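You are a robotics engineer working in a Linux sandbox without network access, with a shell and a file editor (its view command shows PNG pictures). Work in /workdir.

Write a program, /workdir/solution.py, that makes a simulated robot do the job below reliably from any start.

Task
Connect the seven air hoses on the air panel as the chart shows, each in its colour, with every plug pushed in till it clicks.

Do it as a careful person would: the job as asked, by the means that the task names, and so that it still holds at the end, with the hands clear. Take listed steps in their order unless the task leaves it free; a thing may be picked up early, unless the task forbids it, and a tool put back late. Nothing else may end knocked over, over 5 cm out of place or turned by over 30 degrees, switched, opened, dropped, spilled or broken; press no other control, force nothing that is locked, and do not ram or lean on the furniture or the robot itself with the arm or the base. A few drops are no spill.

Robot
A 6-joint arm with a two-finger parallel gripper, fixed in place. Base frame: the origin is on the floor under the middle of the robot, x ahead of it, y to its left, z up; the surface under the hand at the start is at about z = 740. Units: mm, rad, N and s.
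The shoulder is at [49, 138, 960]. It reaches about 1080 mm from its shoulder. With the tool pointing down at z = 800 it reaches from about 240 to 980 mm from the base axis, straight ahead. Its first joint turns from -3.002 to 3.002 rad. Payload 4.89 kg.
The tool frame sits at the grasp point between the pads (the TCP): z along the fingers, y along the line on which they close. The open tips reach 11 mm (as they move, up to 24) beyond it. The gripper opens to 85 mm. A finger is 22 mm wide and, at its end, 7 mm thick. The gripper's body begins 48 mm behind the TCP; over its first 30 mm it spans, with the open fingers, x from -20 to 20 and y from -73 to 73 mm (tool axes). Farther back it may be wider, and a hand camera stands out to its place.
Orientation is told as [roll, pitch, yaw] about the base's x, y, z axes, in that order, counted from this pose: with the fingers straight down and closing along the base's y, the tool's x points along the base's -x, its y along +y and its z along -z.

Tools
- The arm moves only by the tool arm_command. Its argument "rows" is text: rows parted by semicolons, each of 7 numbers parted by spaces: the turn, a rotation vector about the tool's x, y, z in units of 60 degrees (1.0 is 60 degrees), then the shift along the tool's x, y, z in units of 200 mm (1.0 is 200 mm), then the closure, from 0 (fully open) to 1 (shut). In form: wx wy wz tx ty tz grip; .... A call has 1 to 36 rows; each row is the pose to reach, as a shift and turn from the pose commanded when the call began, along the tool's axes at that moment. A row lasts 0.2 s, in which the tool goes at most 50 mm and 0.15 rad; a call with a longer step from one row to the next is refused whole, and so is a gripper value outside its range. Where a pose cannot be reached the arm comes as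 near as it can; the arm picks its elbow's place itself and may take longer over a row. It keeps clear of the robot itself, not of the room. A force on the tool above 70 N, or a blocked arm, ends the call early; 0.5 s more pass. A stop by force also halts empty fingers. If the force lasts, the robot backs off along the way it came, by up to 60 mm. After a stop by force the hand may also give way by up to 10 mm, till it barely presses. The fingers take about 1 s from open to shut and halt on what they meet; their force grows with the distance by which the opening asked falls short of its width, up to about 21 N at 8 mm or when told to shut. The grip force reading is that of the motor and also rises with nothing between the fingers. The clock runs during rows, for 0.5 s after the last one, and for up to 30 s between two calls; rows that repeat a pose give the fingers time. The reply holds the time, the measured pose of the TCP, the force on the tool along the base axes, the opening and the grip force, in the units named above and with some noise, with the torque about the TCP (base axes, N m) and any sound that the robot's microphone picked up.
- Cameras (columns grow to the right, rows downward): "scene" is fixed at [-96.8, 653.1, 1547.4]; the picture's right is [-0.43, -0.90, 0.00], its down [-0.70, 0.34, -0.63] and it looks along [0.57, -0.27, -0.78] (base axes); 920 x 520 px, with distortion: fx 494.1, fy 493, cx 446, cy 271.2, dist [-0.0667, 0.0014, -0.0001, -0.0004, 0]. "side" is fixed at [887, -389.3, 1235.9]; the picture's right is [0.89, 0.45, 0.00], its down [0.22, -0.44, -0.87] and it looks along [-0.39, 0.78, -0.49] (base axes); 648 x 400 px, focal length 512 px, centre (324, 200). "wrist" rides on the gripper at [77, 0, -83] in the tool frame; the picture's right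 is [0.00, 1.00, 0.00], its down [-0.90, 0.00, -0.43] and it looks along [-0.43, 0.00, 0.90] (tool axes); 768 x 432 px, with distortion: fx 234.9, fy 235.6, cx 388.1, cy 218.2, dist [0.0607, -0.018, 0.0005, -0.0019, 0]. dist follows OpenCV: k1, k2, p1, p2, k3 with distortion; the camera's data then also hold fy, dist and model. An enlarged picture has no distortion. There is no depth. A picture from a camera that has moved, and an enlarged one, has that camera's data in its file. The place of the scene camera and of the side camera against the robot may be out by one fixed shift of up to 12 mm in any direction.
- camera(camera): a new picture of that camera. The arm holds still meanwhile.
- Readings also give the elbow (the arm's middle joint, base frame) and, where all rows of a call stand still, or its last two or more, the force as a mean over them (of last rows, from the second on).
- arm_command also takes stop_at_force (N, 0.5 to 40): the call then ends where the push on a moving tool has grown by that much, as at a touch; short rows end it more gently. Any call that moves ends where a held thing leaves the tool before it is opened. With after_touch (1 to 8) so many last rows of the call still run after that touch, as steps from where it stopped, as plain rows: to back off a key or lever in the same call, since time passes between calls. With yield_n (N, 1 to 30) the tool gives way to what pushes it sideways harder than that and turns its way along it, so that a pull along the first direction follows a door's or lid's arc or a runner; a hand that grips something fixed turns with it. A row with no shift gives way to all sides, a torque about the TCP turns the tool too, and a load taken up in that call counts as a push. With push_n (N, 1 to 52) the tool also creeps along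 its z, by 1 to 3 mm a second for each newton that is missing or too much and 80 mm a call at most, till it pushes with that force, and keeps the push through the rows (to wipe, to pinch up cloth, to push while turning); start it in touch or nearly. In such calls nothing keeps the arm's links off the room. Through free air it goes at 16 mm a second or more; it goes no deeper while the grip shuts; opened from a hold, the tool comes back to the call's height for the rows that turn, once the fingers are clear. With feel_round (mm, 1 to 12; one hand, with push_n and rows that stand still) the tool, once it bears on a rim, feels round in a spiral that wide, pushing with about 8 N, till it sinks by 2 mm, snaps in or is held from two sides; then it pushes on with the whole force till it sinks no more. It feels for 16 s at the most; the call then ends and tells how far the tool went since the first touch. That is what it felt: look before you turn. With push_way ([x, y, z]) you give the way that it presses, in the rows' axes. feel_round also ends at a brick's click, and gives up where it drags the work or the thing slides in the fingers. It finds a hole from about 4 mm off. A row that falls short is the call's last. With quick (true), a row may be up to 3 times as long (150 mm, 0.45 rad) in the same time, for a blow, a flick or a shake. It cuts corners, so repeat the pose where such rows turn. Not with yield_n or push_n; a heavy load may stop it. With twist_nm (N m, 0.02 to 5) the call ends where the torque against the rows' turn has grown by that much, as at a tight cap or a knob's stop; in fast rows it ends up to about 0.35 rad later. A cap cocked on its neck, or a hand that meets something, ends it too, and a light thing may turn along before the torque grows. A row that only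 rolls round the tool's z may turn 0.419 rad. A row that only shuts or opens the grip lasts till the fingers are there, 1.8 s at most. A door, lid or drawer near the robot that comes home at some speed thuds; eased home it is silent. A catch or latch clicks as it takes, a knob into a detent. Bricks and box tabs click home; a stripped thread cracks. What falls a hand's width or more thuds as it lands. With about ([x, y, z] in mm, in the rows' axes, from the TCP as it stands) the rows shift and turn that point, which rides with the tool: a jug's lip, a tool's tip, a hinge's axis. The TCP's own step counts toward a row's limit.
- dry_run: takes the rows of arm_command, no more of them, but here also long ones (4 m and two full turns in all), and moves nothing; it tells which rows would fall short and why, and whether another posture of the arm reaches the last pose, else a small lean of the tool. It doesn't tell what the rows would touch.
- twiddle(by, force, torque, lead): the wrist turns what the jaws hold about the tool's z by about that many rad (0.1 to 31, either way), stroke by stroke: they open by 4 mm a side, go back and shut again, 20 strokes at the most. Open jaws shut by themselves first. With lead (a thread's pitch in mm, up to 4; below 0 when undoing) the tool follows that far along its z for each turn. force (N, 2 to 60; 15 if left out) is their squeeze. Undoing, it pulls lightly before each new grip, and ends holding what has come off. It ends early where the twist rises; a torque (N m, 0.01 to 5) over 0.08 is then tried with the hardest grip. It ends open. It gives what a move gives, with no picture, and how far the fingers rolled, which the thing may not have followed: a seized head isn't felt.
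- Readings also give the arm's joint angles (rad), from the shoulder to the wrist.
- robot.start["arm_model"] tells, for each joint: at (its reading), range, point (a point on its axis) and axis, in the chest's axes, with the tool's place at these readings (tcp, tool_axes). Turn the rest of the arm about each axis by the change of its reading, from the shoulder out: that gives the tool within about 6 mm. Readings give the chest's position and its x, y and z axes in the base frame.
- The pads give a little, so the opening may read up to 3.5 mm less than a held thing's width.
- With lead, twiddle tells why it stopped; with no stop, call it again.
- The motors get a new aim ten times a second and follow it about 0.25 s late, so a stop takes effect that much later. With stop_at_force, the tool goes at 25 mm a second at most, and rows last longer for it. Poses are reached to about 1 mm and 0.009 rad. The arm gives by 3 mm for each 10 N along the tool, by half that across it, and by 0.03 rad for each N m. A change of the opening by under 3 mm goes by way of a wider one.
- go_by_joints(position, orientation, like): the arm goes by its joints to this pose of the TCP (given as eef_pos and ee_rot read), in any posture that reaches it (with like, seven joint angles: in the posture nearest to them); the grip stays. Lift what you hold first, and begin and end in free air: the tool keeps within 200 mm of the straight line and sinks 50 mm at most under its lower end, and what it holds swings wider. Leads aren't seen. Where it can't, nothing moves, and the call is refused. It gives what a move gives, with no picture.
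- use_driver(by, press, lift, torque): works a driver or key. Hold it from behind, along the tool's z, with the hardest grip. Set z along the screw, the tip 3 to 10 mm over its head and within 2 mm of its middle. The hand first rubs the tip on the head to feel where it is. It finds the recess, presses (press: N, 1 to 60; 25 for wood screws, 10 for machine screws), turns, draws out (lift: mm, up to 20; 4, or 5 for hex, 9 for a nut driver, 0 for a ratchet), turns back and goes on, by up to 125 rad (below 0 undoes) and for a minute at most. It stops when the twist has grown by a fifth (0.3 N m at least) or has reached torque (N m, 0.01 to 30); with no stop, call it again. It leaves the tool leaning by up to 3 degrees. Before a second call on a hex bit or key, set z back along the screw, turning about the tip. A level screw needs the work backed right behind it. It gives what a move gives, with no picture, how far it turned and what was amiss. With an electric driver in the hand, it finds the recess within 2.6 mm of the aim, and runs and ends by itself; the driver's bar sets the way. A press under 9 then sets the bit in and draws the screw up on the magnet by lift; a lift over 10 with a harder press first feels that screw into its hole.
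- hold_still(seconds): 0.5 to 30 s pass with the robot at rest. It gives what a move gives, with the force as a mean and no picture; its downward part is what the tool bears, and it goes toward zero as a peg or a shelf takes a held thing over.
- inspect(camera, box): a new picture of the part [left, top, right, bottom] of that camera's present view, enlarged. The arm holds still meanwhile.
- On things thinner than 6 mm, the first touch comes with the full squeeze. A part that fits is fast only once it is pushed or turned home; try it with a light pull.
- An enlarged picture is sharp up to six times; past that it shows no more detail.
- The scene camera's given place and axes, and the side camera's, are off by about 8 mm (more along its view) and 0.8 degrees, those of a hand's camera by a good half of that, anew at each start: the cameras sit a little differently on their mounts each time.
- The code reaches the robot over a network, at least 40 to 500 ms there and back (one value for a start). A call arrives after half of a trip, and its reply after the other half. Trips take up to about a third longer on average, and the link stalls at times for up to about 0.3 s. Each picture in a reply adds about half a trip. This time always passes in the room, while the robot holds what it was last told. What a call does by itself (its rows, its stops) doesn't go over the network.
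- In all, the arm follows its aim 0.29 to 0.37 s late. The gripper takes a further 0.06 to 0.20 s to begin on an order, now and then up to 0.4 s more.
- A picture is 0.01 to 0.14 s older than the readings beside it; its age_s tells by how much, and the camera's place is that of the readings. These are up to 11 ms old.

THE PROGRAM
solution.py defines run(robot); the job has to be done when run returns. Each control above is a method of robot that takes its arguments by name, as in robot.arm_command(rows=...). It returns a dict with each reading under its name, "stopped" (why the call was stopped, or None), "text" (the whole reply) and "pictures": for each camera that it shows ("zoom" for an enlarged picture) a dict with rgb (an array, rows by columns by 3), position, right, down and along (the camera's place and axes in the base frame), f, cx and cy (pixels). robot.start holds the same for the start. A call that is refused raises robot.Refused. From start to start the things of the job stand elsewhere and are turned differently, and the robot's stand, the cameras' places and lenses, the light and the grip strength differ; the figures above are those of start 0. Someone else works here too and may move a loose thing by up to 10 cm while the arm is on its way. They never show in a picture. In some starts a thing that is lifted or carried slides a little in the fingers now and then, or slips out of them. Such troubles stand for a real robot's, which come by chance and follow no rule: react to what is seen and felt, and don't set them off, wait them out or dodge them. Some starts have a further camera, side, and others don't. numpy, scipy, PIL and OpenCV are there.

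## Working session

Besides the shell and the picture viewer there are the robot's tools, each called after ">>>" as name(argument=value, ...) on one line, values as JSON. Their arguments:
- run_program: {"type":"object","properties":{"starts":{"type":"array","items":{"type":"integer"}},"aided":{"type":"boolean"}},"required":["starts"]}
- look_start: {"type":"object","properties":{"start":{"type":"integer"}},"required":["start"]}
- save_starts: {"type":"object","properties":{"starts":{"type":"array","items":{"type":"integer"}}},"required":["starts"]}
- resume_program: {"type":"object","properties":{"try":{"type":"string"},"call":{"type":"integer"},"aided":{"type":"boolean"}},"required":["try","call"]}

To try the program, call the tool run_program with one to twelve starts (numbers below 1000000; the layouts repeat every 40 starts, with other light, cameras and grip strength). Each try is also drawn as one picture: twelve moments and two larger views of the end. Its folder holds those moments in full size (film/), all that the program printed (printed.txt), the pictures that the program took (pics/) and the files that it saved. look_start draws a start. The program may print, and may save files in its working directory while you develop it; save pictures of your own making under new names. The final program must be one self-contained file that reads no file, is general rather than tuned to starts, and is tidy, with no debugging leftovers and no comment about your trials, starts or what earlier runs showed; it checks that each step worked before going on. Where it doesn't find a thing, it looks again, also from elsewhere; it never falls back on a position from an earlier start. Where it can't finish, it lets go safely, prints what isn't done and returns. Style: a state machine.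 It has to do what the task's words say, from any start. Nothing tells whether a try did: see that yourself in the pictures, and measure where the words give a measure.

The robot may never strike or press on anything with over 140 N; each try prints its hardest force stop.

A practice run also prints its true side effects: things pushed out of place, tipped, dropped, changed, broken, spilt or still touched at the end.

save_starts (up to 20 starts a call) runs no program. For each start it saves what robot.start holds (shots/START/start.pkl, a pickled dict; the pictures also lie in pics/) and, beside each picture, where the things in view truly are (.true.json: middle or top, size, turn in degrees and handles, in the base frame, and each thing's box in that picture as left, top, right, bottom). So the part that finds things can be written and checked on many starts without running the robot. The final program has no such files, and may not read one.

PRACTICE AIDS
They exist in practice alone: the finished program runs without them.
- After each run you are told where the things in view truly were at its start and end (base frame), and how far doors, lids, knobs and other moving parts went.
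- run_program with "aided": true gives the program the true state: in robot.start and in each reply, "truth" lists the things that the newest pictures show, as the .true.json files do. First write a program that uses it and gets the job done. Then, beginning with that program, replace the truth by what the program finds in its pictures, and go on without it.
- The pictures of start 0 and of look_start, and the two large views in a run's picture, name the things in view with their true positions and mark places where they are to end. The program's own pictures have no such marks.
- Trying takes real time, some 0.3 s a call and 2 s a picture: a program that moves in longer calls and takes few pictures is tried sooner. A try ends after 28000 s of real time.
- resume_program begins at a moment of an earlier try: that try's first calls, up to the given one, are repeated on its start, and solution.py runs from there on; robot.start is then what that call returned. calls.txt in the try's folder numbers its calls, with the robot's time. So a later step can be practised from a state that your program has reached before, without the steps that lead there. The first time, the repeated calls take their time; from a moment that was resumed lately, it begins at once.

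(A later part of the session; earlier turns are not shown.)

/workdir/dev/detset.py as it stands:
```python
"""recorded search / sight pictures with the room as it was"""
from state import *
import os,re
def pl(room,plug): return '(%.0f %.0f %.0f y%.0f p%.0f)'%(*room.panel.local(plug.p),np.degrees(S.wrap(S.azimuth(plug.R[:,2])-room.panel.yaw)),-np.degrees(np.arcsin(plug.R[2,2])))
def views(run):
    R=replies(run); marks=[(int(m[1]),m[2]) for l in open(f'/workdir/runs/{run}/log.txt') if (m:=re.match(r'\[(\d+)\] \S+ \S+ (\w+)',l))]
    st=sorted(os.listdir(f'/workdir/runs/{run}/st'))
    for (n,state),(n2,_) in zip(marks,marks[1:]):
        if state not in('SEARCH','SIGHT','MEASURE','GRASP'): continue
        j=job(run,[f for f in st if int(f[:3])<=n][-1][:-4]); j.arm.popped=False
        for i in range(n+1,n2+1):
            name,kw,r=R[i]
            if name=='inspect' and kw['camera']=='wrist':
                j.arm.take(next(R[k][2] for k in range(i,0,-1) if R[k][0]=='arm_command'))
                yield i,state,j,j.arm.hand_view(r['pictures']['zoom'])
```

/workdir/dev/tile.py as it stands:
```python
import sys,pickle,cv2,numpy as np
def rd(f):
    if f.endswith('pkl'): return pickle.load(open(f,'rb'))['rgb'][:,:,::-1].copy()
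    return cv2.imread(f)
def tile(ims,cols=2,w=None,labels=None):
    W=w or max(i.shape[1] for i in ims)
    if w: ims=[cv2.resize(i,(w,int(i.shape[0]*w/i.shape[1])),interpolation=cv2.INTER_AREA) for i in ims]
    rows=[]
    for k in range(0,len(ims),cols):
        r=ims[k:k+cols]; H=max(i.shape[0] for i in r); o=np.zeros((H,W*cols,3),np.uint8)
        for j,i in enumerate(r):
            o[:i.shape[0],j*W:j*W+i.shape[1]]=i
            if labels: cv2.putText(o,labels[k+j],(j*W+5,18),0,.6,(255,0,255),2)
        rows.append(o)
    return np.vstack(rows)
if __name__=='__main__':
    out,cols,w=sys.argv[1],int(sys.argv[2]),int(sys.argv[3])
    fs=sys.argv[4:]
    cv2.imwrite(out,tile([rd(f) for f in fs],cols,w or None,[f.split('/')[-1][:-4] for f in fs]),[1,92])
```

```bash
cd /workdir && cat src/d_plugs.py
```

```text
# ------------------------------------------------------------------ seeing plugs and hoses

PLUG_SLACK = np.array([5, 5, 5, 0.6, 0.6, 0.5])
# A hose is traced in steps of this length, from this far behind its plug's middle.
TRACE_STEP, TRACE_START = 6.0, 26.0


def colour_share(view, colour):
    """For each pixel, how much of it is filled with this hose colour (0 to 1)."""
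    if colour not in view.cache:
        r, g, b = np.moveaxis(cv2.GaussianBlur(view.balanced(), (0, 0), 0.7), -1, 0)
        strength, stray, peak = {"blue": (b - r, np.maximum(g - 0.75 * b, 0) * 2, b),
                                 "yellow": ((r + g) / 2 - b, np.maximum(np.abs(g - 0.85 * r) - 0.15 * r, 0) * 3, r),
                                 "red": (r - (g + b) / 2, np.maximum(np.abs(g - b) - 0.08 * r, 0) * 2, r)}[colour]
        near = np.ones((7, 7), np.uint8)
        pure = cv2.dilate(np.clip(((strength - stray) / (peak + 20) - 0.26) / 0.1, 0, 1), near)
        strength = np.maximum(strength - stray, 0)
        view.cache[colour] = pure * np.clip((strength / (cv2.dilate(strength, near) + 1) - 0.3) / 0.4, 0, 1)
    return view.cache[colour]


def colourful(view):
    """For each pixel, how much of it is filled with any hose colour (0 to 1)."""
    return np.minimum(sum(colour_share(view, colour) for colour in COLOURS), 1)


def plug_pose(middle, nose, roll=0.0):
    """A plug's frame: the middle of its body, z toward its nose, x out of the flat on top."""
    return Pose(np.array(middle, float), axes_from(nose, UP + [1e-6, 0, 0]) @ turn(UP, roll))


def on_axis(plug, distances):
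    return plug.p + np.outer(distances, plug.R[:, 2])


def outline(view, plug):
    """The body's outline in the picture: its corners and each side's outward normal."""
    pixels = view.project(plug.apply(PLUG_CORNERS))
    corners = pixels[cv2.convexHull(pixels.astype(np.float32), returnPoints=False)[:, 0]]
    return corners, unit((np.roll(corners, -1, 0) - corners)[:, ::-1] * [1, -1])


def outside_by(view, plug, pixels):
    corners, normals = outline(view, plug)
    return (pixels @ normals.T - (corners * normals).sum(1)).max(1) / view.pixels_per_mm(plug.p)


def plug_edges(view, colour, plug, reach):
    """Pixels of the coloured edge near the body's outline, and how many places were searched."""
    corners, normals = outline(view, plug)
    scale, closed = view.pixels_per_mm(plug.p), np.r_[corners, corners[:1]]
    along = np.r_[0, np.cumsum(np.linalg.norm(np.diff(closed, axis=0), axis=1))]
    at = (np.arange(72) + 0.5) / 72 * along[-1]
    places = np.c_[np.interp(at, along, closed[:, 0]), np.interp(at, along, closed[:, 1])]
    normals = normals[np.searchsorted(along, at) - 1]
    steel = view.project(on_axis(plug, PLUG_ENDS[:, 0]))
    free = (np.linalg.norm(places[:, None] - steel, axis=-1) > PLUG_ENDS[:, 1] * scale).all(1)
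    free &= view.inside(places, reach * scale)
    steps = np.linspace(-1, 1, 25) * max(reach * scale, 2.5)
    profile = read_pixels(colour_share(view, colour), places[:, None] + normals[:, None] * steps[:, None])
    fall = (profile[:, :-1] >= 0.5) & (profile[:, 1:] < 0.5)
    k = np.where(fall, np.abs(steps[:-1]), np.inf).argmin(1)
    before, after = profile[np.arange(72), k], profile[np.arange(72), k + 1]
    offset = steps[k] + (steps[1] - steps[0]) * (before - 0.5) / np.maximum(before - after, 1e-3)
    return (places + normals * offset[:, None])[free & fall.any(1)], max(int(free.sum()), 20)


def fit_plug(views, colour, guess, slack):
    """The plug's pose that suits its outline in all views, and the worst view's match (0 to 1).

    `slack` tells how far the guess may be out along and about the plug's x, y and z. Further unknowns are
    by how many pixels blur has eaten into the outline and by how many mm each view but the last is out.
    """
    def pose(x):
        return Pose(guess.apply(x[:3]), guess.R @ turn(x[3:6], 1.0))

    def as_seen(x):
        plug, shifts = pose(x), np.r_[x[7:], 0, 0].reshape(-1, 2)
        return [plug.shifted(view.pose.R[:, :2] @ shift) for view, shift in zip(views, shifts)]

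    def errors(x):
        return [outside_by(view, plug, pixels) + x[6] / scale
                for view, plug, (pixels, _), scale in zip(views, as_seen(x), edges, scales)]

    def misfit(x):
        error = np.concatenate(errors(x))
        return np.r_[error / (1 + (error * 6 / reach) ** 2) ** 0.3, x[:6] / slack * 0.4, x[6] * 0.8, x[7:] * 1.2]

    x, scales = np.zeros(5 + 2 * len(views)), [view.pixels_per_mm(guess.p) for view in views]
    steps = np.r_[1, 1, 1, 0.1, 0.1, 0.2, np.ones(len(x) - 6)]
    for reach in (6.0, 3.5, 1.8, 1.2):
        edges = [plug_edges(view, colour, plug, reach) for view, plug in zip(views, as_seen(x))]
        x = least_squares(misfit, x, x_scale=steps, max_nfev=12, ftol=1e-3).x
    match = min((np.abs(error) < 0.4 + 0.5 / scale).sum() / count
                for error, (_, count), scale in zip(errors(x), edges, scales))
    return pose(x), float(match) * (np.linalg.norm(x[7:]) < 2.5)


def hose_behind(view, colour, plug):
    """How clearly a hose leaves the plug's tail, past a steel ferrule, with none at its nose."""
    share = colour_share(view, colour)
    across = unit(np.cross(plug.R[:, 2], plug.p - view.pose.p))
    band = on_axis(plug, [-25, -28, -31, 26, 29, 32])[:, None] + np.outer([-3, -1.5, 0, 1.5, 3], across)
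    hose = view.sample(share, band).max(1)
    return float(hose[:3].mean() - 0.5 * hose[3:].mean())


def shows_steel(view, colour, plug):
    """Whether the whole plug is in the picture, with no colour on its nose and on its ferrule."""
    share = colour_share(view, colour)
    return (view.inside(view.project(on_axis(plug, [-28, NOSE_TIP]))).all()
            and view.sample(share, on_axis(plug, [20, 22, 24])).mean() < 0.4
            and view.sample(share, on_axis(plug, [-17, -18.5, -20])).min() < 0.5)


@dataclass
class Sighting:
    """A loose plug and the pictures that show it; `paired` if its hose visibly ends in another loose plug."""
    plug: Pose
    views: list
    match: float
    paired: bool = False

    def distance(self, point):
        return float(np.linalg.norm(self.plug.p - point))


def guess_plug(view, colour, pixel, pitch, room):
    """A rough pose of a plug whose body shows at this pixel and whose nose dips by `pitch`."""
    share, ray = colour_share(view, colour), view.rays(pixel)[0]
    body = np.array([(y, s) for y in (-5, 0, 5) for s in (-9, -4, 4, 9)], float)
    bare = np.array([(y, s) for y in (-11, 11) for s in (-9, 0, 9)] + [(0, 19), (0, 24), (0, -18)], float)
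    middle, scored = room.resting_place(view.pose.p, ray, BODY_RADIUS + 20 * np.sin(pitch)), []
    for yaw in np.radians(range(0, 360, 10)):
        plug = plug_pose(middle, heading(yaw) * np.cos(pitch) - UP * np.sin(pitch))
        axes = np.array([unit(np.cross(plug.R[:, 2], ray)), plug.R[:, 2]])
        score = view.sample(share, middle + body @ axes).mean() - view.sample(share, middle + bare @ axes).mean()
        scored.append((score + 0.5 * hose_behind(view, colour, plug), yaw, plug))
    return max(scored)[2]


def plug_at(view, colour, pixel, room):
    """The plug whose body shows at this pixel, lying flat or leaning on its nose, or None."""
    best, best_score = None, 0.0
    for pitch in (0.0, 0.3, 0.6):
        slack = np.array([3, 8, 3, 0.5, 0.15, 0.2] if pitch else [0.5, 8, 8, 0.5, 0.01, 0.03])
        plug, match = fit_plug([view], colour, guess_plug(view, colour, pixel, pitch, room), slack)
        hose = hose_behind(view, colour, plug)
        score = match + 0.3 * hose - 0.12 * (pitch > 0)
        if match > 0.55 and hose > 0.3 and score > best_score and shows_steel(view, colour, plug):
            best, best_score = Sighting(plug, [view], match), score
        if best_score > 1.15:
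            break
    return best


def loose_plugs(view, colour, room):
    """All plugs of this colour that lie loose in the picture."""
    if (colour, "plugs") in view.cache:
        return view.cache[colour, "plugs"]
    mask = (colour_share(view, colour) > 0.5).astype(np.uint8)
    depth = cv2.GaussianBlur(cv2.distanceTransform(mask, cv2.DIST_L2, 5), (0, 0), 1.5)
    peaks = np.argwhere((depth >= cv2.dilate(depth, np.ones((5, 5), np.uint8))) & (depth > 1.5))[:, ::-1]
    fixed = room.panel.apply(LOOKALIKES + [place + UP * z for name, place in SOCKETS.items()
                                           for z in ((-3, 7, 17) if name in room.plugged else (-3,))])
    tried, found = list(view.project(fixed)), []
    for pixel in sorted(peaks, key=lambda p: -depth[p[1], p[0]]):
        ray = view.rays(pixel)[0]
        if ray[2] > -0.25:
            continue
        middle = room.resting_place(view.pose.p, ray, BODY_RADIUS)
        scale = view.pixels_per_mm(middle)
        if (not 4 < depth[pixel[1], pixel[0]] / scale < 12 or room.chart_distance(middle[None])[0] < 0
                or room.panel.local(middle)[1] < BENCH_FRONT - 25 or not view.inside(pixel, 10 * scale)
                or np.linalg.norm(np.array(tried) - pixel, axis=1).min() < 11 * scale):
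            continue
        tried.append(pixel)
        if seen := plug_at(view, colour, pixel, room):
            found.append(seen)
    pieces = cv2.connectedComponents(cv2.dilate(mask, np.ones((3, 3), np.uint8)))[1]
    tails = [np.clip(view.project(on_axis(seen.plug, [-28])[0]), 0, view.size - 1).astype(int) for seen in found]
    hoses = [pieces[row, column] for column, row in tails]
    for seen, hose in zip(found, hoses):
        seen.paired = hose > 0 and hoses.count(hose) == 2
    view.cache[colour, "plugs"] = found
    return found


def clutter(view, room):
    """For each pixel, how much of it is filled with a hose or a plug, the steel of loose plugs included."""
    if "clutter" not in view.cache:
        filled = view.cache["clutter"] = colourful(view).copy()
        for seen in [seen for colour in COLOURS for seen in loose_plugs(view, colour, room)]:
            tail, nose = view.project(on_axis(seen.plug, [-20, 20])).round().astype(int).tolist()
            cv2.line(filled, tuple(tail), tuple(nose), 1.0, int(10 * view.pixels_per_mm(seen.plug.p)) + 1)
    return view.cache["clutter"]


def locate_plug(first, view, colour, room):
    """The plug of a first sighting, placed in space by a second picture; None if it has moved or is hidden."""
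    views, best = [*first.views, view], None
    eyes = np.array([first.views[0].pose.p, view.pose.p])
    for second in loose_plugs(view, colour, room):
        rays = unit(np.array([first.plug.p, second.plug.p]) - eyes)
        depths = np.linalg.lstsq(rays.T * [1, -1], eyes[1] - eyes[0], rcond=None)[0]
        nearest = eyes + rays * depths[:, None]
        if np.linalg.norm(nearest[0] - nearest[1]) > 4 or np.linalg.norm(nearest[1] - second.plug.p) > 45:
            continue
        for pitch, roll in itertools.product((0.0, 0.45, 0.9, 1.3), (0.0, np.pi / 6)):
            nose = unit(level(first.plug.R[:, 2] + second.plug.R[:, 2])) * np.cos(pitch) - UP * np.sin(pitch)
            plug, match = fit_plug(views, colour, plug_pose(nearest.mean(0), nose, roll), PLUG_SLACK)
            if best is None or match > best.match:
                best = Sighting(plug, views, match)
            if match > 0.9:
                break
    return best if best and best.match > 0.55 else None


def confirm_plug(seen, view, colour, room):
    """The sighting made sharper by a close picture; None if the plug has moved or is hidden."""
    plug, match = fit_plug([*seen.views, view], colour, seen.plug, PLUG_SLACK)
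    if match < 0.5:
        return None
    if abs(plug.R[2, 2]) < 0.06 and room.height_above(plug) < 1.6:
        plug = plug_pose(plug.p, level(plug.R[:, 2]))
    hover, ray = room.height_above(plug), plug.p - view.pose.p
    return Sighting(plug.shifted(-ray / min(ray[2], -80.0) * hover) if hover < 1.6 else plug, seen.views, match)


def trace_hose(seen, colour):
    """Points along the hose from the plug's tail on, TRACE_STEP apart, as far as all views show it."""
    shares = [cv2.GaussianBlur(colour_share(view, colour), (0, 0), 1.5 * view.pixels_per_mm(seen.plug.p))
              for view in seen.views]

    def shown(points):
        return np.array([view.sample(share, points) for view, share in zip(seen.views, shares)])

    bends = grid(*[np.linspace(-0.6, 0.6, 9)] * 2, 0).reshape(-1, 3)[:, :2]
    paths, scores = on_axis(seen.plug, [TRACE_STEP - TRACE_START, -TRACE_START])[None], np.zeros(1)
    for _ in range(18):
        ahead = unit(paths[:, -1] - paths[:, -2])
        aside = unit(np.cross(ahead, UP + [1e-6, 0, 0]))
        turns = bends @ np.stack([aside, np.cross(ahead, aside)], 1)
        ends = (paths[:, -1:] + TRACE_STEP * unit(ahead[:, None] + turns)).reshape(-1, 3)
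        scores = (scores[:, None] - 1.5 * (bends ** 2).sum(1)).ravel() + shown(ends).mean(0)
        keep = np.argsort(-scores)[:100]
        paths, scores = np.concatenate([paths[keep // len(bends)], ends[keep, None]], 1), scores[keep]
    points = paths[0, 1:]
    lost = np.convolve(shown(points).min(0) < 0.4, [1, 1], "valid") > 1
    return points[:np.argmax(np.r_[lost, True]) + (not lost.any())]


def seated_plug(view, colour, socket):
    """How much of a plug of this colour shows on the socket (0 to 1)."""
    plug = plug_pose(socket + UP * BODY_HALF, -UP)
    across = unit(np.cross(UP, plug.p - view.pose.p))
    body = on_axis(plug, [-9, -5, 0, 5])[:, None] + np.outer([-5, -2.5, 0, 2.5, 5], across)
    return float(view.sample(colour_share(view, colour), body).mean())


# ------------------------------------------------------------------ the chart

def chart_face(chart):
    """The board's own frame: x to the right from the middle of its foot, y up its face."""
    return Pose(chart.p, chart.R @ turn([1, 0, 0], np.pi / 2 - CHART_LEAN))


def find_chart(view, panel):
    """Where the chart stands behind the panel, found by its row of tiles, or None."""
    scale = view.pixels_per_mm(panel.apply([0, 150, 30]))
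    edge = TILE_MIDDLES[-1] + TILE_HALF

    def marks(xs, ys):
        return chart_face(upright(0, 0, 0, 0)).apply(grid(xs, ys, 0).reshape(-1, 3))

    def search(blur, inner, outer, around, reach, step, turns):
        image = cv2.GaussianBlur(colourful(view), (0, 0), blur * scale)
        shifts = around + grid(*[np.arange(-r, r + step / 2, step) for r in reach], 0).reshape(-1, 3) @ panel.R.T
        best = []
        for yaw in turns:
            inside, beside = (view.sample(image, shifts[:, None] + points @ turn(UP, yaw).T).mean(1)
                              for points in (inner, outer))
            best.append(((inside - beside).max(), yaw, upright(*shifts[(inside - beside).argmax()], yaw)))
        return max(best)

    rim = [TILE_ROW - TILE_HALF + 3, TILE_ROW + TILE_HALF - 3]
    inner = np.r_[marks(TILE_MIDDLES, rim), marks(np.r_[TILE_MIDDLES - 24, TILE_MIDDLES + 24], [TILE_ROW])]
    outer = np.r_[marks(TILE_MIDDLES[::2], [-10, 82]), marks([-edge - 18, edge + 18], [20, 36, 52])]
    _, yaw, chart = search(6, inner, outer, panel.apply([0, 220, 0]), (400, 180), 12,
                           panel.yaw + np.radians(np.arange(-45, 46, 3)))
    outer = np.r_[marks(TILE_MIDDLES, [rim[0] - 6, rim[1] + 6]), marks([-edge - 3, edge + 3], [20, 36, 52]),
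                  marks(TILE_MIDDLES[1:] - 29, [TILE_ROW])]
    for reach, step, blur in ((20, 2.0, 2.0), (3, 0.5, 1.2)):
        score, yaw, chart = search(blur, inner, outer, chart.p, (reach, reach), step,
                                   yaw + np.arange(-10, 11) * step / 300)
    return chart if score > 0.3 else None


def read_links(view, chart):
    """The hoses that the chart asks for, or None if it can't be read for sure."""
    face, links = chart_face(chart), []
    for number, middle in zip(NUMBERS, TILE_MIDDLES):
        tile = face.apply(grid(middle + np.arange(-20, 21, 4), TILE_ROW + np.arange(-20, 21, 4), 0))
        colour = max(COLOURS, key=lambda c: view.sample(colour_share(view, c), tile).mean())
        drawn = []
        for letter in LETTERS:
            line = np.linspace([SOCKETS[number][0], NUMBER_ROW, 0], [SOCKETS[letter][0], LETTER_ROW, 0], 40)[3:-3]
            band = face.apply(line[:, None] + np.outer([-2, 0, 2], unit(np.cross(line[1] - line[0], UP))))
            drawn.append(view.sample(colour_share(view, colour), band).max(1).mean())
        second, first = np.sort(drawn)[-2:]
        if first < 0.55 or second > first - 0.12:
            return None
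        links.append(Link(number, LETTERS[int(np.argmax(drawn))], colour))
    return links if len({link.letter for link in links}) == len(LETTERS) else None
```

```bash
cd /workdir && ls runs/027_start111 | head -50; tail -90 runs/027_start111/log.txt | cut -c1-200
```

```text
calls.txt
film
film.png
log.txt
pics
printed.txt
replies.pkl
solution.py
st
w086_RECOVER_side.jpg
w087_RECOVER_scene.jpg
w156_RECOVER_side.jpg
w157_RECOVER_scene.jpg
w205_RECOVER_side.jpg
w206_RECOVER_scene.jpg
w440_RECOVER_side.jpg
w441_RECOVER_scene.jpg
w496_RECOVER_side.jpg
w497_RECOVER_scene.jpg
w565_RECOVER_side.jpg
w566_RECOVER_scene.jpg
w606_RECOVER_side.jpg
w607_RECOVER_scene.jpg
w689_RECOVER_side.jpg
w690_RECOVER_scene.jpg
w753_FINISH_side.jpg
w754_FINISH_scene.jpg
   press 2.5 [-1.5  0.1  0.9] [ 0.05  0.07 -0.42] False
   press -4 [-1.6  1.6 -2.3] [-0.66 -0.08  5.43] False
   press -6.5 [-1.4  1.6 -2.4] [-0.43  0.01 11.71] False
   press 5 [1.9 0.8 5. ] [-0.2 -0.6 -0.5] False
   press 2.5 [1.8 0.8 1.9] [-0.48 -0.12 -0.37] False
   press -4 [ 1.7  1.  -2.4] [-0.38  0.04  8.78] False
   press 5 [-0.7 -1.8  5.6] [-0.4 -0.1 -1.2] False
   press 2.5 [-1.9 -0.9  1.4] [-0.11 -0.12 -0.37] False
   press -4 [-2.2 -1.1 -2.5] [-0.53  0.02  7.14] False
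   press 5 [ 0.5 -4.5  5.5] [-0.2 -0.3 -0.3] False
   press 2.5 [-0.1 -4.9  1.1] [-0.2   0.33 -0.03] False
   press -4 [ 0.6 -4.  -3.7] [-1.02 -1.16  3.66] False
   press -8 [ 0.8 -5.7 -8.6] [-3.59 -4.6   6.55] False
   press -12 [  0.6  -6.4 -12.3] [-4.75 -6.36  4.52] False
   press -16 [  0.7  -6.4 -12.5] [-5.12 -7.18 11.7 ] False
   press -20 [  0.9  -6.  -12.8] [-4.64 -6.74 21.85] False
   press 5 [-0.4  2.9  5.2] [-0.3  0.8 -0.2] False
   press 2.5 [0.5 4.2 1.2] [-0.13  0.06 -0.23] False
   press -4 [ 0.5  4.3 -3.1] [-0.08  0.49  5.04] False
   press -6.5 [ 0.5  4.7 -3.2] [ 0.15  1.   10.09] False
   press 5 [ 0.2 -6.9  5.3] [-0.7  1.  -1.1] False
   press 2.5 [ 0.1 -6.1  1. ] [-0.29  0.16 -0.42] False
   press -4 [ 0.3 -6.  -5.2] [ 0.07  0.12 -0.03] False
   press -8 [ 0.1 -6.  -9.4] [-0.24 -0.07 -0.52] False
   press -12 [  0.1  -6.6 -12.5] [-0.4  -0.42  0.77] False
   press -16 [  0.1  -6.4 -12.7] [-0.15 -0.2  11.29] False
   press -20 [  0.1  -6.5 -12.6] [ 0.22  0.37 19.99] False
   press 5 [0.2 4.7 6. ] [-0.1 -0.6  0. ] False
   press 2.5 [1.  5.9 0.9] [ 0.04 -0.06 -0.14] False
   press -4 [ 0.   8.1 -5.4] [1.81 1.53 2.26] False
   press -8 [-0.4  8.3 -6.6] [4.09 0.72 6.87] False
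   press -12 [ 0.   8.1 -8.9] [ 3.04  1.71 10.6 ] False
   press -16 [ 0.   8.2 -9. ] [ 2.21  3.35 20.16] False
INSERT: the plug didn't find the socket
[689] t=1337 real=1604 RECOVER 1D held [ 0.88  0.   24.69] slant 61 gap 13.9
[692] t=1339 real=1608 MOVE_HOSE 1D held [ 0.88  0.   24.69] slant 61 gap 13.9
[698] t=1355 real=1639 SIGHT 1D 
[703] t=1362 real=1644 MEASURE 1D 
   located ('(-209.8 -67.5 19.1) yaw 175 pitch 47', np.float64(0.89))
[705] t=1366 real=1648 GRASP 1D (-209.8 -67.5 19.1) yaw 175 pitch 47 m0.89
   located ('(-211.5 -67.1 20.9) yaw 175 pitch 46', np.float64(0.89))
   grasp gap 32 bite 10.0 crowding 0.00 overhang 0.0 cost 0.0 True
   bite 9.2 [-1.   0.5 -0.1]
[712] t=1379 real=1655 CARRY 1D held [ 3.62 -0.   21.26] slant 61 gap 16.1
[714] t=1387 real=1668 INSERT 1D held [ 3.62 -0.   21.26] slant 61 gap 16.1
   press 13 [ 0.8 -1.4 15.2] [-0.4  0.1 -0.3] False
   press 6 [ 0.4 -0.5  5.7] [-0.2 -0.3 -0.1] False
   press 2.5 [0.4 0.5 2.9] [-0.12  0.14 -0.15] False
   press -4 [-0.4 -0.7 -3.1] [-1.42 -1.56  3.74] False
   press -8 [-0.4 -0.5 -6.6] [-1.65 -2.24  4.65] False
   press -12 [-0.4 -0.6 -8.1] [-2.1  -2.6   9.85] False
   press -16 [ -0.4  -0.7 -12.5] [-1.75 -1.94  9.27] True
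[721] t=1397 real=1678 RELEASE 1D held [ 3.62 -0.   21.26] slant 61 gap 15.6
[724] t=1402 real=1683 NEXT_HOSE 1D 
[724] t=1402 real=1683 SIGHT 2C 
[727] t=1407 real=1688 MEASURE 2C 
   located ('(-90.4 -222.4 9.5) yaw -118 pitch 11', np.float64(0.88))
[729] t=1410 real=1692 GRASP 2C (-90.4 -222.4 9.5) yaw -118 pitch 11 m0.88
   located ('(-90.8 -222.5 9.1) yaw -118 pitch 11', np.float64(0.85))
   grasp gap 32 bite 5.0 crowding 0.00 overhang 0.0 cost 8.0 True
   bite 4.7 [ 0.7  0.7 -0.9]
[736] t=1423 real=1702 CARRY 2C held [-0.56 -0.   25.77] slant 55 gap 15.6
[738] t=1429 real=1715 INSERT 2C held [-0.56 -0.   25.77] slant 55 gap 15.6
   press 13 [ 0.2 -1.8 15.2] [-0.2 -0.4  0.6] False
   press 6 [-0.2  0.1  6.2] [-0.4  0.3 -0.7] False
   press 2.5 [0.9 0.6 2.1] [-0.08  0.28  0.02] False
   press -4 [-0.1 -0.6 -3.2] [ 0.42 -0.2   1.7 ] False
   press -8 [-0.1 -0.4 -6.2] [ 2.05 -0.45  2.99] False
   press -12 [ 0.2 -0.6 -7.8] [0.22 0.02 8.27] False
   press -16 [  0.3  -0.3 -11.8] [-0.06 -1.68  9.24] True
[745] t=1439 real=1729 RELEASE 2C held [-0.56 -0.   25.77] slant 55 gap 15.6
[748] t=1444 real=1734 NEXT_HOSE 2C 
[748] t=1444 real=1734 CHECK 2C 
   check 1 0.94
   check D 0.89
   check 2 0.9
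   check C 0.83
   check 3 0.32
   check A 0.87
   check 4 0.96
   check B 0.86
   check 5 0.07
   check F 0.89
   check 6 0.96
   check E 0.91
   check 7 0.63
   check G 0.98
   check 3 0.83
   check 5 0.82
[753] t=1451 real=1743 FINISH 2C 
```

```bash
cd /workdir && ls runs/027_start107 | head -50; grep -n "" runs/027_start107/log.txt | awk -F: '$1>0' | tail -150 | cut -c1-200
```

```text
calls.txt
film
film.png
log.txt
pics
printed.txt
replies.pkl
solution.py
st
w085_RECOVER_side.jpg
w086_RECOVER_scene.jpg
w1004_RECOVER_side.jpg
w1005_RECOVER_scene.jpg
w1094_RECOVER_side.jpg
w1095_RECOVER_scene.jpg
w1119_RECOVER_side.jpg
w1120_RECOVER_scene.jpg
w1218_RECOVER_side.jpg
w1219_RECOVER_scene.jpg
w1308_RECOVER_side.jpg
w1309_RECOVER_scene.jpg
w1387_RECOVER_side.jpg
w1388_RECOVER_scene.jpg
w140_RECOVER_side.jpg
w141_RECOVER_scene.jpg
w1465_RECOVER_side.jpg
w1466_RECOVER_scene.jpg
w186_RECOVER_side.jpg
w187_RECOVER_scene.jpg
w239_RECOVER_side.jpg
w240_RECOVER_scene.jpg
w247_RECOVER_side.jpg
w248_RECOVER_scene.jpg
w322_RECOVER_side.jpg
w323_RECOVER_scene.jpg
w406_RECOVER_side.jpg
w407_RECOVER_scene.jpg
w421_RECOVER_side.jpg
w422_RECOVER_scene.jpg
w440_RECOVER_side.jpg
w441_RECOVER_scene.jpg
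w495_RECOVER_side.jpg
w496_RECOVER_scene.jpg
w600_RECOVER_side.jpg
w601_RECOVER_scene.jpg
w616_RECOVER_side.jpg
w617_RECOVER_scene.jpg
w628_RECOVER_side.jpg
w629_RECOVER_scene.jpg
w640_RECOVER_side.jpg
874:   press 2.5 [0.1 3.9 5.6] [ 0.1  -0.2  -0.21] False
875:   press -4 [-0.8  4.2 -0.9] [-0.05 -0.15 -0.16] False
876:   press -8 [-0.8  4.2 -1. ] [-0.2  -0.18 10.11] False
877:   press -12 [-0.9  4.2 -1.3] [ 0.13  0.05 19.47] False
878:   press 5 [-0.6 -7.9  8.2] [ 0.1 -0.5 -0.5] False
879:   press 2.5 [ 0.3 -6.1  4.9] [ 0.15  0.03 -0.14] False
880:   press -4 [-1.3 -6.1  1.1] [-1.88  0.18  4.89] False
881:   press -6.5 [-1.1 -6.3 -0.9] [-1.92  1.1   5.06] False
882:   press -10.5 [-0.9 -6.4 -1. ] [-0.06  0.56 15.25] False
883:   press -13.0 [-1.1 -5.8 -1.4] [-1.32  0.56 22.15] False
884:   press 5 [-0.8  3.7  7.8] [ 0.4 -0.2  0.5] False
885:   press 2.5 [-0.1  5.9  5. ] [-0.03  0.22 -0.37] False
886:   press -4 [-0.7  7.1 -1.1] [ 0.03  0.13 -0.16] False
887:   press -8 [-0.6  7.1 -1.4] [-1.05  1.34  6.35] False
888:   press -12 [-0.4  7.1 -1.3] [-0.02 -0.08 17.01] False
889:   press -14.5 [-1.2  7.8 -3.2] [-0.03  1.22 20.31] False
890:INSERT: the plug didn't find the socket
891:[1308] t=2356 real=3283 RECOVER 2C held [ 1.73 -0.   24.09] slant 61 gap 16.0
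892:[1311] t=2357 real=3287 MOVE_HOSE 2C held [ 1.73 -0.   24.09] slant 61 gap 16.0
893:[1317] t=2373 real=3319 SIGHT 2C 
894:[1320] t=2380 real=3324 MEASURE 2C 
895:   located ('(-250.5 -26.1 7.6) yaw -171 pitch 0', np.float64(0.84))
896:[1322] t=2383 real=3328 GRASP 2C (-250.5 -26.1 7.6) yaw -171 pitch 0 m0.84
897:   located ('(-250.3 -26.3 7.0) yaw -171 pitch -0', np.float64(0.83))
898:   grasp gap 32 bite 6.0 crowding 0.04 overhang 0.0 cost 3.9 True
899:   bite 5.2 [-0.3  0.4  1. ]
900:[1329] t=2397 real=3339 CARRY 2C held [ 1.47 -0.   25.05] slant 61 gap 14.2
901:[1332] t=2408 real=3364 INSERT 2C held [ 1.47 -0.   25.05] slant 61 gap 14.2
902:   press 13 [-1.2 -2.2 11.9] [ 0.5 -0.2  1. ] False
903:   press 6 [-0.6 -0.7  6.4] [-0.7 -1.4  2.4] False
904:   press 2.5 [0.3 0.  3.6] [-1.23  0.21  4.74] False
905:   press -4 [0.2 1.2 3.3] [-2.9   1.55 16.89] False
906:   press 5 [-0.5 -3.4  8.7] [ 1.1  0.3 -0.7] False
907:   press 2.5 [-0.9 -2.2  6.6] [-0.32 -0.03  0.  ] False
908:   press -4 [-0.7 -2.3  2. ] [-3.18  0.04  6.12] False
909:   press -8 [ 0.1 -2.6 -0.9] [-3.11 -0.36  8.39] False
910:   press -12 [ 0.5 -2.3 -1. ] [-2.96  0.97 18.41] False
911:   press 5 [-1.  -0.4  8.8] [-0.2 -0.3  0.1] False
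912:   press 2.5 [-0.2  2.8  6.9] [ 0.07  0.27 -0.23] False
913:   press -4 [0.1 1.3 3.4] [-1.85  0.74  8.72] False
914:   press 5 [ 0.  -2.5  8.5] [ 0.3  0.9 -0.4] False
915:   press 2.5 [ 2.1 -1.3  7.4] [-0.13  0.02 -0.08] False
916:   press -4 [ 1.1 -1.2  3.2] [-1.92  0.23  7.71] False
917:   press 5 [-2.1 -0.8  8.7] [0.4 0.1 0.8] False
918:   press 2.5 [-2.8  0.7  6.7] [-0.07  0.05  0.21] False
919:   press -4 [-1.4  1.2  3.3] [-1.65  0.45  7.15] False
920:   press 5 [ 1.1 -1.1  8.4] [-0.2  0.1  0.2] False
921:   press 2.5 [2.  2.  6.5] [ 0.09 -0.03 -0.08] False
922:   press -4 [0.8 0.1 3.3] [-1.25  0.82  7.01] False
923:   press 5 [-1.8 -2.5  8.4] [ 0.4  0.  -0.1] False
924:   press 2.5 [-2.6 -1.3  7.2] [-0.12 -0.21 -0.26] False
925:   press -4 [-2.7 -1.5  1.4] [-2.31 -0.04  3.53] False
926:   press -8 [-2.9 -1.8 -0.7] [-2.01  0.5   6.85] False
927:   press -12 [-2.2 -1.8 -1.1] [-3.7   1.2  17.83] False
928:   press -14.5 [-1.5 -1.3 -1.4] [-2.18 -0.47 23.9 ] False
929:   press 5 [-0.2 -5.9  8.6] [-0.4  0.4 -0.2] False
930:   press 2.5 [-0.4 -4.2  7.1] [ 0.17 -0.11 -0.42] False
931:   press -4 [-0.2 -4.3  1.4] [-1.53  0.12  2.98] False
932:   press -8 [-0.1 -4.1 -0.8] [-2.5  -0.28  7.93] False
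933:   press -12 [ 0.  -3.9 -0.9] [-1.87 -0.55 18.53] False
934:   press 5 [-1.2  2.   8.9] [-0.1 -0.7  0.1] False
935:   press 2.5 [0.3 3.8 6.6] [ 0.31 -0.25 -0.14] False
936:   press -4 [-1.4  3.8  3.5] [-1.56  0.34  7.95] False
937:   press 5 [-1.7 -7.8  8.7] [0.7 0.2 0.2] False
938:   press 2.5 [ 0.4 -6.4  6.6] [-0.26 -0.28 -0.13] False
939:   press -4 [ 0.4 -6.1  0.2] [-0.62 -0.12  0.57] False
940:   press -8 [ 0.7 -6.1 -0.6] [-0.59  0.04  7.61] False
941:   press -12 [ 0.6 -6.1 -0.6] [-0.24 -0.01 17.12] False
942:   press -14.5 [ 0.4 -6.1 -0.8] [-1.83 -0.7  23.24] False
943:   press 5 [-1.2  4.4  8.8] [-0.7  0.   0.7] False
944:   press 2.5 [-0.2  5.9  6.4] [-0.2  -0.28 -0.14] False
945:   press -4 [-0.1  6.3  3.5] [-1.36  0.89  7.07] False
946:INSERT: the plug didn't find the socket
947:[1387] t=2485 real=3508 RECOVER 2C held [ 1.47 -0.   25.05] slant 61 gap 14.1
948:[1390] t=2487 real=3513 MOVE_HOSE 2C held [ 1.47 -0.   25.05] slant 61 gap 14.1
949:[1396] t=2504 real=3545 SIGHT 2C 
950:   free [-299.  -41.    7.]
951:[1396] t=2504 real=3545 NEXT_HOSE 2C 
952:[1396] t=2504 real=3545 CHECK 2C 
953:   check 1 0.8
954:   check D 0.82
955:   check 2 0.59
956:   check 3 0.94
957:   check A 0.88
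958:   check 4 0.86
959:   check B 0.92
960:   check 5 0.99
961:   check F 0.9
962:   check 6 0.96
963:   check E 0.89
964:   check 7 0.98
965:   check G 0.97
966:   check 2 0.82
967:   free [-299.  -41.    7.]
968:[1401] t=2514 real=3554 NEXT_HOSE 2C 
969:[1401] t=2514 real=3554 SIGHT 2C 
970:[1403] t=2517 real=3557 MEASURE 2C 
971:   located ('(-249.9 -35.0 6.9) yaw -162 pitch 2', np.float64(0.92))
972:[1405] t=2520 real=3560 GRASP 2C (-249.9 -35.0 6.9) yaw -162 pitch 2 m0.92
973:   located ('(-249.7 -34.4 7.0) yaw -161 pitch -0', np.float64(0.88))
974:   grasp gap 32 bite 6.0 crowding 0.00 overhang 0.0 cost 2.3 True
975:   bite 6.6 [0.6 0.6 0.7]
976:[1412] t=2533 real=3570 CARRY 2C held [ 1.31 -0.   23.33] slant 61 gap 16.1
977:[1415] t=2544 real=3591 INSERT 2C held [ 1.31 -0.   23.33] slant 61 gap 16.1
978:   press 13 [-1.1 -3.3 11.7] [-0.4 -0.4 -0.3] False
979:   press 6 [-0.4 -0.1  7.9] [-2.1  0.1  2.5] False
980:   press 2.5 [-0.6  1.8  6.3] [-2.38  2.66 13.52] False
981:   press 5 [-0.3 -4.1 11. ] [-0.3  1.2 -0.9] False
982:   press 2.5 [ 0.2 -2.4 10. ] [-0.16 -0.36  0.38] False
983:   press -4 [-2.1 -2.7  6.7] [-1.79  1.41  7.83] False
984:   press 5 [-0.8 -0.8 11.3] [ 0.3  0.3 -0.5] False
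985:   press 2.5 [-0.   2.2 10.7] [-0.09  0.22 -0.2 ] False
986:   press -4 [-0.2  2.3  3.7] [-0.21  0.09  1.27] False
987:   press -8 [1.2 2.2 2.8] [ 2.12 -0.66  9.54] False
988:   press -12 [1.2 2.6 0.9] [ 4.4  -0.92 13.95] False
989:   press -14.5 [ 1.6  2.4 -1. ] [ 1.92 -1.41 16.76] False
990:   press -17.0 [ 1.5  2.3 -1. ] [ 1.06 -1.15 20.58] False
991:   press 5 [ 1.4 -3.6 11.7] [ 0.2  0.8 -0.7] False
992:   press 2.5 [ 1.9 -0.7  9.4] [ 0.2   0.17 -0.34] False
993:   press -4 [ 1.4 -0.8  3.4] [-0.03 -0.09 -0.2 ] False
994:   press -8 [ 2.6 -1.  -0.6] [ 0.23 -0.08  0.04] False
995:   press -12 [ 2.  -0.4 -1.6] [ 0.44 -0.16  6.91] False
996:   press -16 [ 2.1 -0.2 -1.7] [-0.5   0.17 16.68] False
997:   press -18.5 [ 1.9 -0.2 -1.8] [ 0.79 -1.19 19.13] False
998:   press 5 [-2.2 -1.2 12.5] [ 0.1  0.2 -0.6] False
999:   press 2.5 [-1.7  0.7  9.4] [-0.12  0.05 -0.28] False
1000:   press -4 [-2.2  0.8  3.4] [ 0.19  0.16 -0.19] False
1001:   press -8 [-1.6  1.1  0.7] [ 1.28 -0.35  3.48] False
1002:   press -12 [-1.5  1.4 -1.5] [ 0.88 -0.23  7.37] False
1003:   press -16 [-1.   0.8 -2. ] [ 0.43 -0.61 16.62] False
1004:   press -18.5 [-0.6  0.5 -3.6] [-1.22 -2.31 20.86] False
1005:   press 5 [ 0.8 -1.5 11.3] [-0.2  1.1  0.1] False
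1006:   press 2.5 [1.6 1.4 9.2] [ 0.16  0.44 -0.05] False
1007:   press -4 [1.9 1.4 3.7] [ 0.03 -0.04 -0.11] False
1008:   press -8 [ 2.1  1.3 -0. ] [ 0.26 -0.04  0.34] False
1009:   press -12 [ 1.7  0.6 -3.2] [ 0.03 -0.06  2.74] False
1010:   press -16 [ 1.7  0.5 -3.2] [-0.14  0.21  9.73] False
1011:   press -20 [ 2.1  0.6 -3.7] [-0.54  0.16 19.35] False
1012:   press 5 [-2.4 -3.4 11.3] [-0.2  0.4 -0.7] False
1013:   press 2.5 [-1.8 -0.7  9.8] [ 0.11  0.31 -0.25] False
1014:   press -4 [-1.8 -0.7  4.1] [-0.05  0.1  -0.28] False
1015:   press -8 [-1.4 -0.5 -0.6] [ 1.01 -0.21  1.97] False
1016:   press -12 [-0.5 -0.4 -1.2] [ 3.13 -1.02  9.71] False
1017:   press -16 [-1.4 -1.6 -7.2] [ 1.38 -1.41  5.47] False
1018:   press -20 [-1.3 -1.4 -9.7] [ 1.93 -2.46  7.56] False
1019:   press -24 [ -1.2  -1.5 -11. ] [ 2.38 -1.95 13.98] False
1020:   press -26.5 [ -0.9  -1.4 -11.3] [ 2.38 -1.77 20.38] False
1021:INSERT: the plug didn't find the socket
1022:dev stop
1023:[1465] t=2615 real=3736 RECOVER 2C held [ 1.31 -0.   23.33] slant 61 gap 15.6
```

```bash
cd /workdir && python3 dev/tile.py view/a.jpg 2 900 runs/027_start107/w1465_RECOVER_side.jpg runs/027_start107/w1466_RECOVER_scene.jpg runs/027_start111/w753_FINISH_side.jpg runs/027_start111/w754_FINISH_scene.jpg; grep -v "press\|check\|located\|bite" runs/027_start107/log.txt | sed -n '140,330p' | cut -c1-150; cat /tmp/v.py
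```

```text
[428] t=851 real=1070 SIGHT 2C 
[430] t=855 real=1074 MEASURE 2C 
[432] t=859 real=1080 GRASP 2C (238.9 -116.0 13.8) yaw -1 pitch 30 m0.84
[439] t=871 real=1090 CARRY 2C held [ 0.83 -0.   22.07] slant 45 gap 15.7
CARRY: the fingers have lost their hold
[440] t=876 real=1099 RECOVER 2C held [ 0.83 -0.   22.07] slant 45 gap 0.0
[445] t=881 real=1106 SEARCH 2C 
[448] t=888 real=1112 SIGHT 2C 
[450] t=892 real=1115 MEASURE 2C 
[452] t=896 real=1119 GRASP 2C (162.1 -148.1 26.8) yaw -125 pitch 40 m0.95
[458] t=907 real=1130 MOVE_HOSE 2C held [ 1.43  0.   27.  ] slant 70 gap 3.4
[465] t=933 real=1174 SIGHT 2C 
[468] t=938 real=1178 MEASURE 2C 
[470] t=942 real=1182 GRASP 2C (-268.7 -92.8 7.0) yaw -24 pitch 0 m0.96
[477] t=953 real=1190 CARRY 2C held [-2.44 -0.   24.3 ] slant 45 gap 16.4
[480] t=971 real=1220 INSERT 2C held [-2.44 -0.   24.3 ] slant 45 gap 16.4
[487] t=981 real=1235 RELEASE 2C held [-2.44 -0.   24.3 ] slant 45 gap 16.4
[490] t=985 real=1239 NOTE_END 2C 
NOTE_END: the plug is not where it was expected
[495] t=995 real=1248 RECOVER 2C 
   free [-143. -240.    0.]
[497] t=995 real=1251 NEXT_HOSE 2C 
[497] t=995 real=1251 CHECK 2C 
The yellow plug has come out of socket 5
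   free [-143. -240.    0.]
[505] t=1008 real=1264 NEXT_HOSE 2C 
[505] t=1008 real=1264 SIGHT 5F 
[507] t=1010 real=1267 MEASURE 5F 
[511] t=1022 real=1277 GRASP 5F (55.8 -26.6 43.9) yaw 156 pitch 17 m0.56
[517] t=1033 real=1286 MOVE_HOSE 5F held [ 1.73  0.   13.61] slant 90 gap 3.7
[523] t=1050 real=1309 SIGHT 5F 
[526] t=1054 real=1312 MEASURE 5F 
[530] t=1064 real=1320 GRASP 5F (163.5 -211.5 10.6) yaw -10 pitch 15 m0.90
[537] t=1075 real=1328 CARRY 5F held [-3.21  0.   26.05] slant 45 gap 14.9
[540] t=1086 real=1348 INSERT 5F held [-3.21  0.   26.05] slant 45 gap 14.3
[548] t=1098 real=1377 RELEASE 5F held [-3.21  0.   26.05] slant 45 gap 14.3
[551] t=1102 real=1392 NEXT_HOSE 5F 
[551] t=1102 real=1392 SEARCH 1D 
[556] t=1113 real=1410 SIGHT 1D 
[558] t=1116 real=1415 MEASURE 1D 
[560] t=1120 real=1419 GRASP 1D (241.1 -194.7 6.5) yaw 176 pitch 0 m1.00
[567] t=1131 real=1429 CARRY 1D held [-1.9  -0.   25.96] slant 45 gap 15.9
[570] t=1147 real=1456 INSERT 1D held [-1.9  -0.   25.96] slant 45 gap 15.9
[577] t=1157 real=1469 RELEASE 1D held [-1.9  -0.   25.96] slant 45 gap 15.9
[580] t=1161 real=1473 NOTE_END 1D 
   free [-147. -215.    7.]
[585] t=1171 real=1481 NEXT_HOSE 1D 
[585] t=1171 real=1481 SIGHT 3A 
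[587] t=1173 real=1484 MEASURE 3A 
[589] t=1177 real=1489 GRASP 3A (-66.1 -265.0 7.1) yaw -96 pitch 3 m0.88
[596] t=1189 real=1499 CARRY 3A held [ 0.91  0.   23.72] slant 61 gap 16.1
   DROPPED A [-143. -214.  109.]
CARRY: the fingers have lost their hold
[600] t=1198 real=1518 RECOVER 3A held [ 0.91  0.   23.72] slant 61 gap 0.2
[605] t=1204 real=1525 SEARCH 3A 
SEARCH: no loose blue plug was found
[616] t=1223 real=1543 RECOVER 3A 
[618] t=1223 real=1546 SEARCH 3A 
SEARCH: no loose blue plug was found
[628] t=1242 real=1564 RECOVER 3A 
[630] t=1242 real=1566 SEARCH 3A 
SEARCH: no loose blue plug was found
[640] t=1261 real=1584 RECOVER 3A 
[642] t=1261 real=1586 SEARCH 3A 
SEARCH: no loose blue plug was found
[652] t=1282 real=1603 RECOVER 3A 
[654] t=1282 real=1606 SEARCH 3A 
[658] t=1290 real=1612 SIGHT 3A 
[660] t=1294 real=1615 MEASURE 3A 
[662] t=1298 real=1618 GRASP 3A (-166.8 -244.0 8.9) yaw -129 pitch 16 m0.93
[669] t=1309 real=1627 CARRY 3A held [ 3.78 -0.   19.55] slant 61 gap 16.1
[671] t=1315 real=1637 INSERT 3A held [ 3.78 -0.   19.55] slant 61 gap 16.1
[678] t=1325 real=1648 RELEASE 3A held [ 3.78 -0.   19.55] slant 61 gap 16.1
[681] t=1330 real=1651 NEXT_HOSE 3A 
[681] t=1330 real=1651 SIGHT 4B 
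[684] t=1336 real=1655 MEASURE 4B 
[686] t=1339 real=1657 GRASP 4B (31.2 -263.2 8.5) yaw -73 pitch 5 m0.91
[693] t=1351 real=1665 CARRY 4B held [ 1.83  0.   22.72] slant 61 gap 16.0
[695] t=1358 real=1673 INSERT 4B held [ 1.83  0.   22.72] slant 61 gap 16.0
[702] t=1368 real=1686 RELEASE 4B held [ 1.83  0.   22.72] slant 61 gap 16.0
[705] t=1372 real=1690 NEXT_HOSE 4B 
[705] t=1372 real=1690 SIGHT 1D 
[708] t=1377 real=1695 MEASURE 1D 
[710] t=1380 real=1699 GRASP 1D (-119.6 -217.0 9.6) yaw -111 pitch 19 m0.87
[717] t=1392 real=1710 CARRY 1D held [ 1.37 -0.   23.48] slant 61 gap 15.9
   DROPPED D [ -38. -167.  110.]
CARRY: the fingers have lost their hold
[721] t=1400 real=1728 RECOVER 1D held [ 1.37 -0.   23.48] slant 61 gap 0.0
[726] t=1406 real=1735 SEARCH 1D 
[729] t=1410 real=1740 SIGHT 1D 
[731] t=1413 real=1744 MEASURE 1D 
[733] t=1417 real=1747 GRASP 1D (-75.5 -232.3 8.1) yaw -99 pitch 10 m0.91
[740] t=1428 real=1756 CARRY 1D held [ 3.39 -0.   19.31] slant 61 gap 16.3
[742] t=1434 real=1769 INSERT 1D held [ 3.39 -0.   19.31] slant 61 gap 16.3
[753] t=1450 real=1794 RELEASE 1D held [ 3.39 -0.   19.31] slant 61 gap 16.3
   POPPED D True
[758] t=1458 real=1809 NEXT_HOSE 1D 
[758] t=1458 real=1809 CHECK 1D 
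The blue plug has come out of socket D
   free [  30. -106.   45.]
[767] t=1471 real=1829 NEXT_HOSE 1D 
[767] t=1471 real=1829 SIGHT 1D 
SIGHT: the plug is not where it was expected
[771] t=1476 real=1834 RECOVER 1D 
[773] t=1476 real=1837 SEARCH 1D 
[775] t=1480 real=1840 SIGHT 1D 
[777] t=1482 real=1842 MEASURE 1D 
[779] t=1486 real=1846 GRASP 1D (-40.5 -236.0 10.9) yaw -97 pitch 19 m0.94
[786] t=1497 real=1855 CARRY 1D held [ 3.96  0.   20.92] slant 61 gap 14.1
[788] t=1503 real=1865 INSERT 1D held [ 3.96  0.   20.92] slant 61 gap 14.1
[795] t=1513 real=1880 RELEASE 1D held [ 3.96  0.   20.92] slant 61 gap 14.1
[798] t=1517 real=1884 NEXT_HOSE 1D 
[798] t=1517 real=1884 SIGHT 2C 
SIGHT: the plug is not where it was expected
[803] t=1525 real=1891 RECOVER 2C 
[805] t=1525 real=1893 SEARCH 2C 
[807] t=1528 real=1897 SIGHT 2C 
[809] t=1531 real=1900 MEASURE 2C 
[813] t=1540 real=1908 GRASP 2C (-92.4 -152.4 18.9) yaw -56 pitch 6 m0.89
[820] t=1550 real=1917 MOVE_HOSE 2C held [ 0.71  0.   25.08] slant 135 gap 15.2
[826] t=1561 real=1931 SIGHT 2C 
[829] t=1565 real=1934 MEASURE 2C 
[831] t=1569 real=1938 GRASP 2C (-41.7 -162.4 16.2) yaw -60 pitch -0 m0.90
[838] t=1583 real=1958 CARRY 2C held [ 1.46  0.   24.74] slant 61 gap 15.6
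[840] t=1590 real=1974 INSERT 2C held [ 1.46  0.   24.74] slant 61 gap 15.3
INSERT: the plug didn't find the socket
[887] t=1655 real=2088 RECOVER 2C held [ 1.46  0.   24.74] slant 61 gap 14.9
[890] t=1657 real=2094 MOVE_HOSE 2C held [ 1.46  0.   24.74] slant 61 gap 14.9
[896] t=1673 real=2131 SIGHT 2C 
[899] t=1682 real=2137 MEASURE 2C 
[901] t=1687 real=2142 GRASP 2C (-206.0 -15.7 13.5) yaw -165 pitch 30 m0.78
[908] t=1702 real=2153 MOVE_HOSE 2C held [ 2.18 -0.   19.94] slant 120 gap 15.7
[914] t=1714 real=2173 SIGHT 2C 
[917] t=1722 real=2180 MEASURE 2C 
[919] t=1726 real=2183 GRASP 2C (-224.8 -59.5 10.4) yaw -159 pitch 21 m0.90
[926] t=1738 real=2197 CARRY 2C held [ 4.34 -0.   21.18] slant 61 gap 13.8
[928] t=1748 real=2215 INSERT 2C held [ 4.34 -0.   21.18] slant 61 gap 13.8
INSERT: the plug didn't find the socket
[1004] t=1857 real=2455 RECOVER 2C held [ 4.34 -0.   21.18] slant 61 gap 13.8
[1007] t=1859 real=2460 MOVE_HOSE 2C held [ 4.34 -0.   21.18] slant 61 gap 13.8
[1013] t=1875 real=2491 SIGHT 2C 
[1016] t=1881 real=2495 MEASURE 2C 
[1018] t=1884 real=2499 GRASP 2C (-212.3 -48.9 10.1) yaw -117 pitch 18 m0.87
[1026] t=1900 real=2511 CARRY 2C held [ 1.03 -0.   24.9 ] slant 61 gap 16.0
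[1028] t=1908 real=2524 INSERT 2C held [ 1.03 -0.   24.9 ] slant 61 gap 15.1
INSERT: the plug didn't find the socket
[1094] t=2002 real=2699 RECOVER 2C held [ 1.03 -0.   24.9 ] slant 61 gap 14.3
[1097] t=2003 real=2703 MOVE_HOSE 2C held [ 1.03 -0.   24.9 ] slant 61 gap 14.3
[1103] t=2020 real=2731 SIGHT 2C 
   free [-299.  -41.    7.]
[1103] t=2020 real=2731 NEXT_HOSE 2C 
[1103] t=2020 real=2731 CHECK 2C 
   free [-299.  -41.    7.]
[1108] t=2030 real=2740 NEXT_HOSE 2C 
[1108] t=2030 real=2740 SIGHT 2C 
[1110] t=2033 real=2743 MEASURE 2C 
[1112] t=2036 real=2747 GRASP 2C (-213.2 -60.4 9.4) yaw -111 pitch 13 m0.91
GRASP: the fingers missed the plug
[1119] t=2049 real=2762 RECOVER 2C 
[1123] t=2054 real=2770 SEARCH 2C 
[1126] t=2059 real=2775 SIGHT 2C 
[1128] t=2062 real=2779 MEASURE 2C 
[1130] t=2067 real=2783 GRASP 2C (-215.9 -58.1 11.6) yaw -138 pitch 47 m0.71
[1138] t=2084 real=2795 MOVE_HOSE 2C held [-0.07 -0.   23.21] slant 120 gap 14.3
[1144] t=2095 real=2812 SIGHT 2C 
[1147] t=2101 real=2817 MEASURE 2C 
[1149] t=2105 real=2821 GRASP 2C (-242.4 -105.7 9.7) yaw -132 pitch 18 m0.88
[1156] t=2115 real=2829 CARRY 2C held [ 3.27 -0.   20.24] slant 61 gap 15.5
[1158] t=2123 real=2842 INSERT 2C held [ 3.27 -0.   20.24] slant 61 gap 15.5
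INSERT: the plug didn't find the socket
[1218] t=2207 real=2984 RECOVER 2C held [ 3.27 -0.   20.24] slant 61 gap 13.8
[1221] t=2209 real=2989 MOVE_HOSE 2C held [ 3.27 -0.   20.24] slant 61 gap 13.8
[1227] t=2225 real=3024 SIGHT 2C 
[1230] t=2233 real=3030 MEASURE 2C 
[1232] t=2238 real=3035 GRASP 2C (-247.0 -21.7 7.2) yaw -174 pitch 1 m0.84
[1239] t=2251 real=3044 CARRY 2C held [ 1.73 -0.   24.09] slant 61 gap 16.0
[1242] t=2262 real=3074 INSERT 2C held [ 1.73 -0.   24.09] slant 61 gap 16.0
INSERT: the plug didn't find the socket
[1308] t=2356 real=3283 RECOVER 2C held [ 1.73 -0.   24.09] slant 61 gap 16.0
[1311] t=2357 real=3287 MOVE_HOSE 2C held [ 1.73 -0.   24.09] slant 61 gap 16.0
[1317] t=2373 real=3319 SIGHT 2C 
[1320] t=2380 real=3324 MEASURE 2C 
[1322] t=2383 real=3328 GRASP 2C (-250.5 -26.1 7.6) yaw -171 pitch 0 m0.84
[1329] t=2397 real=3339 CARRY 2C held [ 1.47 -0.   25.05] slant 61 gap 14.2
[1332] t=2408 real=3364 INSERT 2C held [ 1.47 -0.   25.05] slant 61 gap 14.2
INSERT: the plug didn't find the socket
[1387] t=2485 real=3508 RECOVER 2C held [ 1.47 -0.   25.05] slant 61 gap 14.1
[1390] t=2487 real=3513 MOVE_HOSE 2C held [ 1.47 -0.   25.05] slant 61 gap 14.1
[1396] t=2504 real=3545 SIGHT 2C 
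   free [-299.  -41.    7.]
[1396] t=2504 real=3545 NEXT_HOSE 2C 
from detset import *
from tile import tile
import sys
ims=[];labs=[]
for a in sys.argv[2:]:
    run,ns=a.split(':'); R=replies(run)
    for n in ns.split(','):
        for i in range(int(n),int(n)+40):
            name,kw,r=R[i]
            if name=='inspect' and kw['camera']=='wrist':
                ims.append(r['pictures']['zoom']['rgb'][:,:,::-1].copy()); labs.append(f'{run} {i}'); break
cv2.imwrite('/workdir/view/a.jpg',tile(ims,int(sys.argv[1]),1500//int(sys.argv[1]),labs),[1,88])
```

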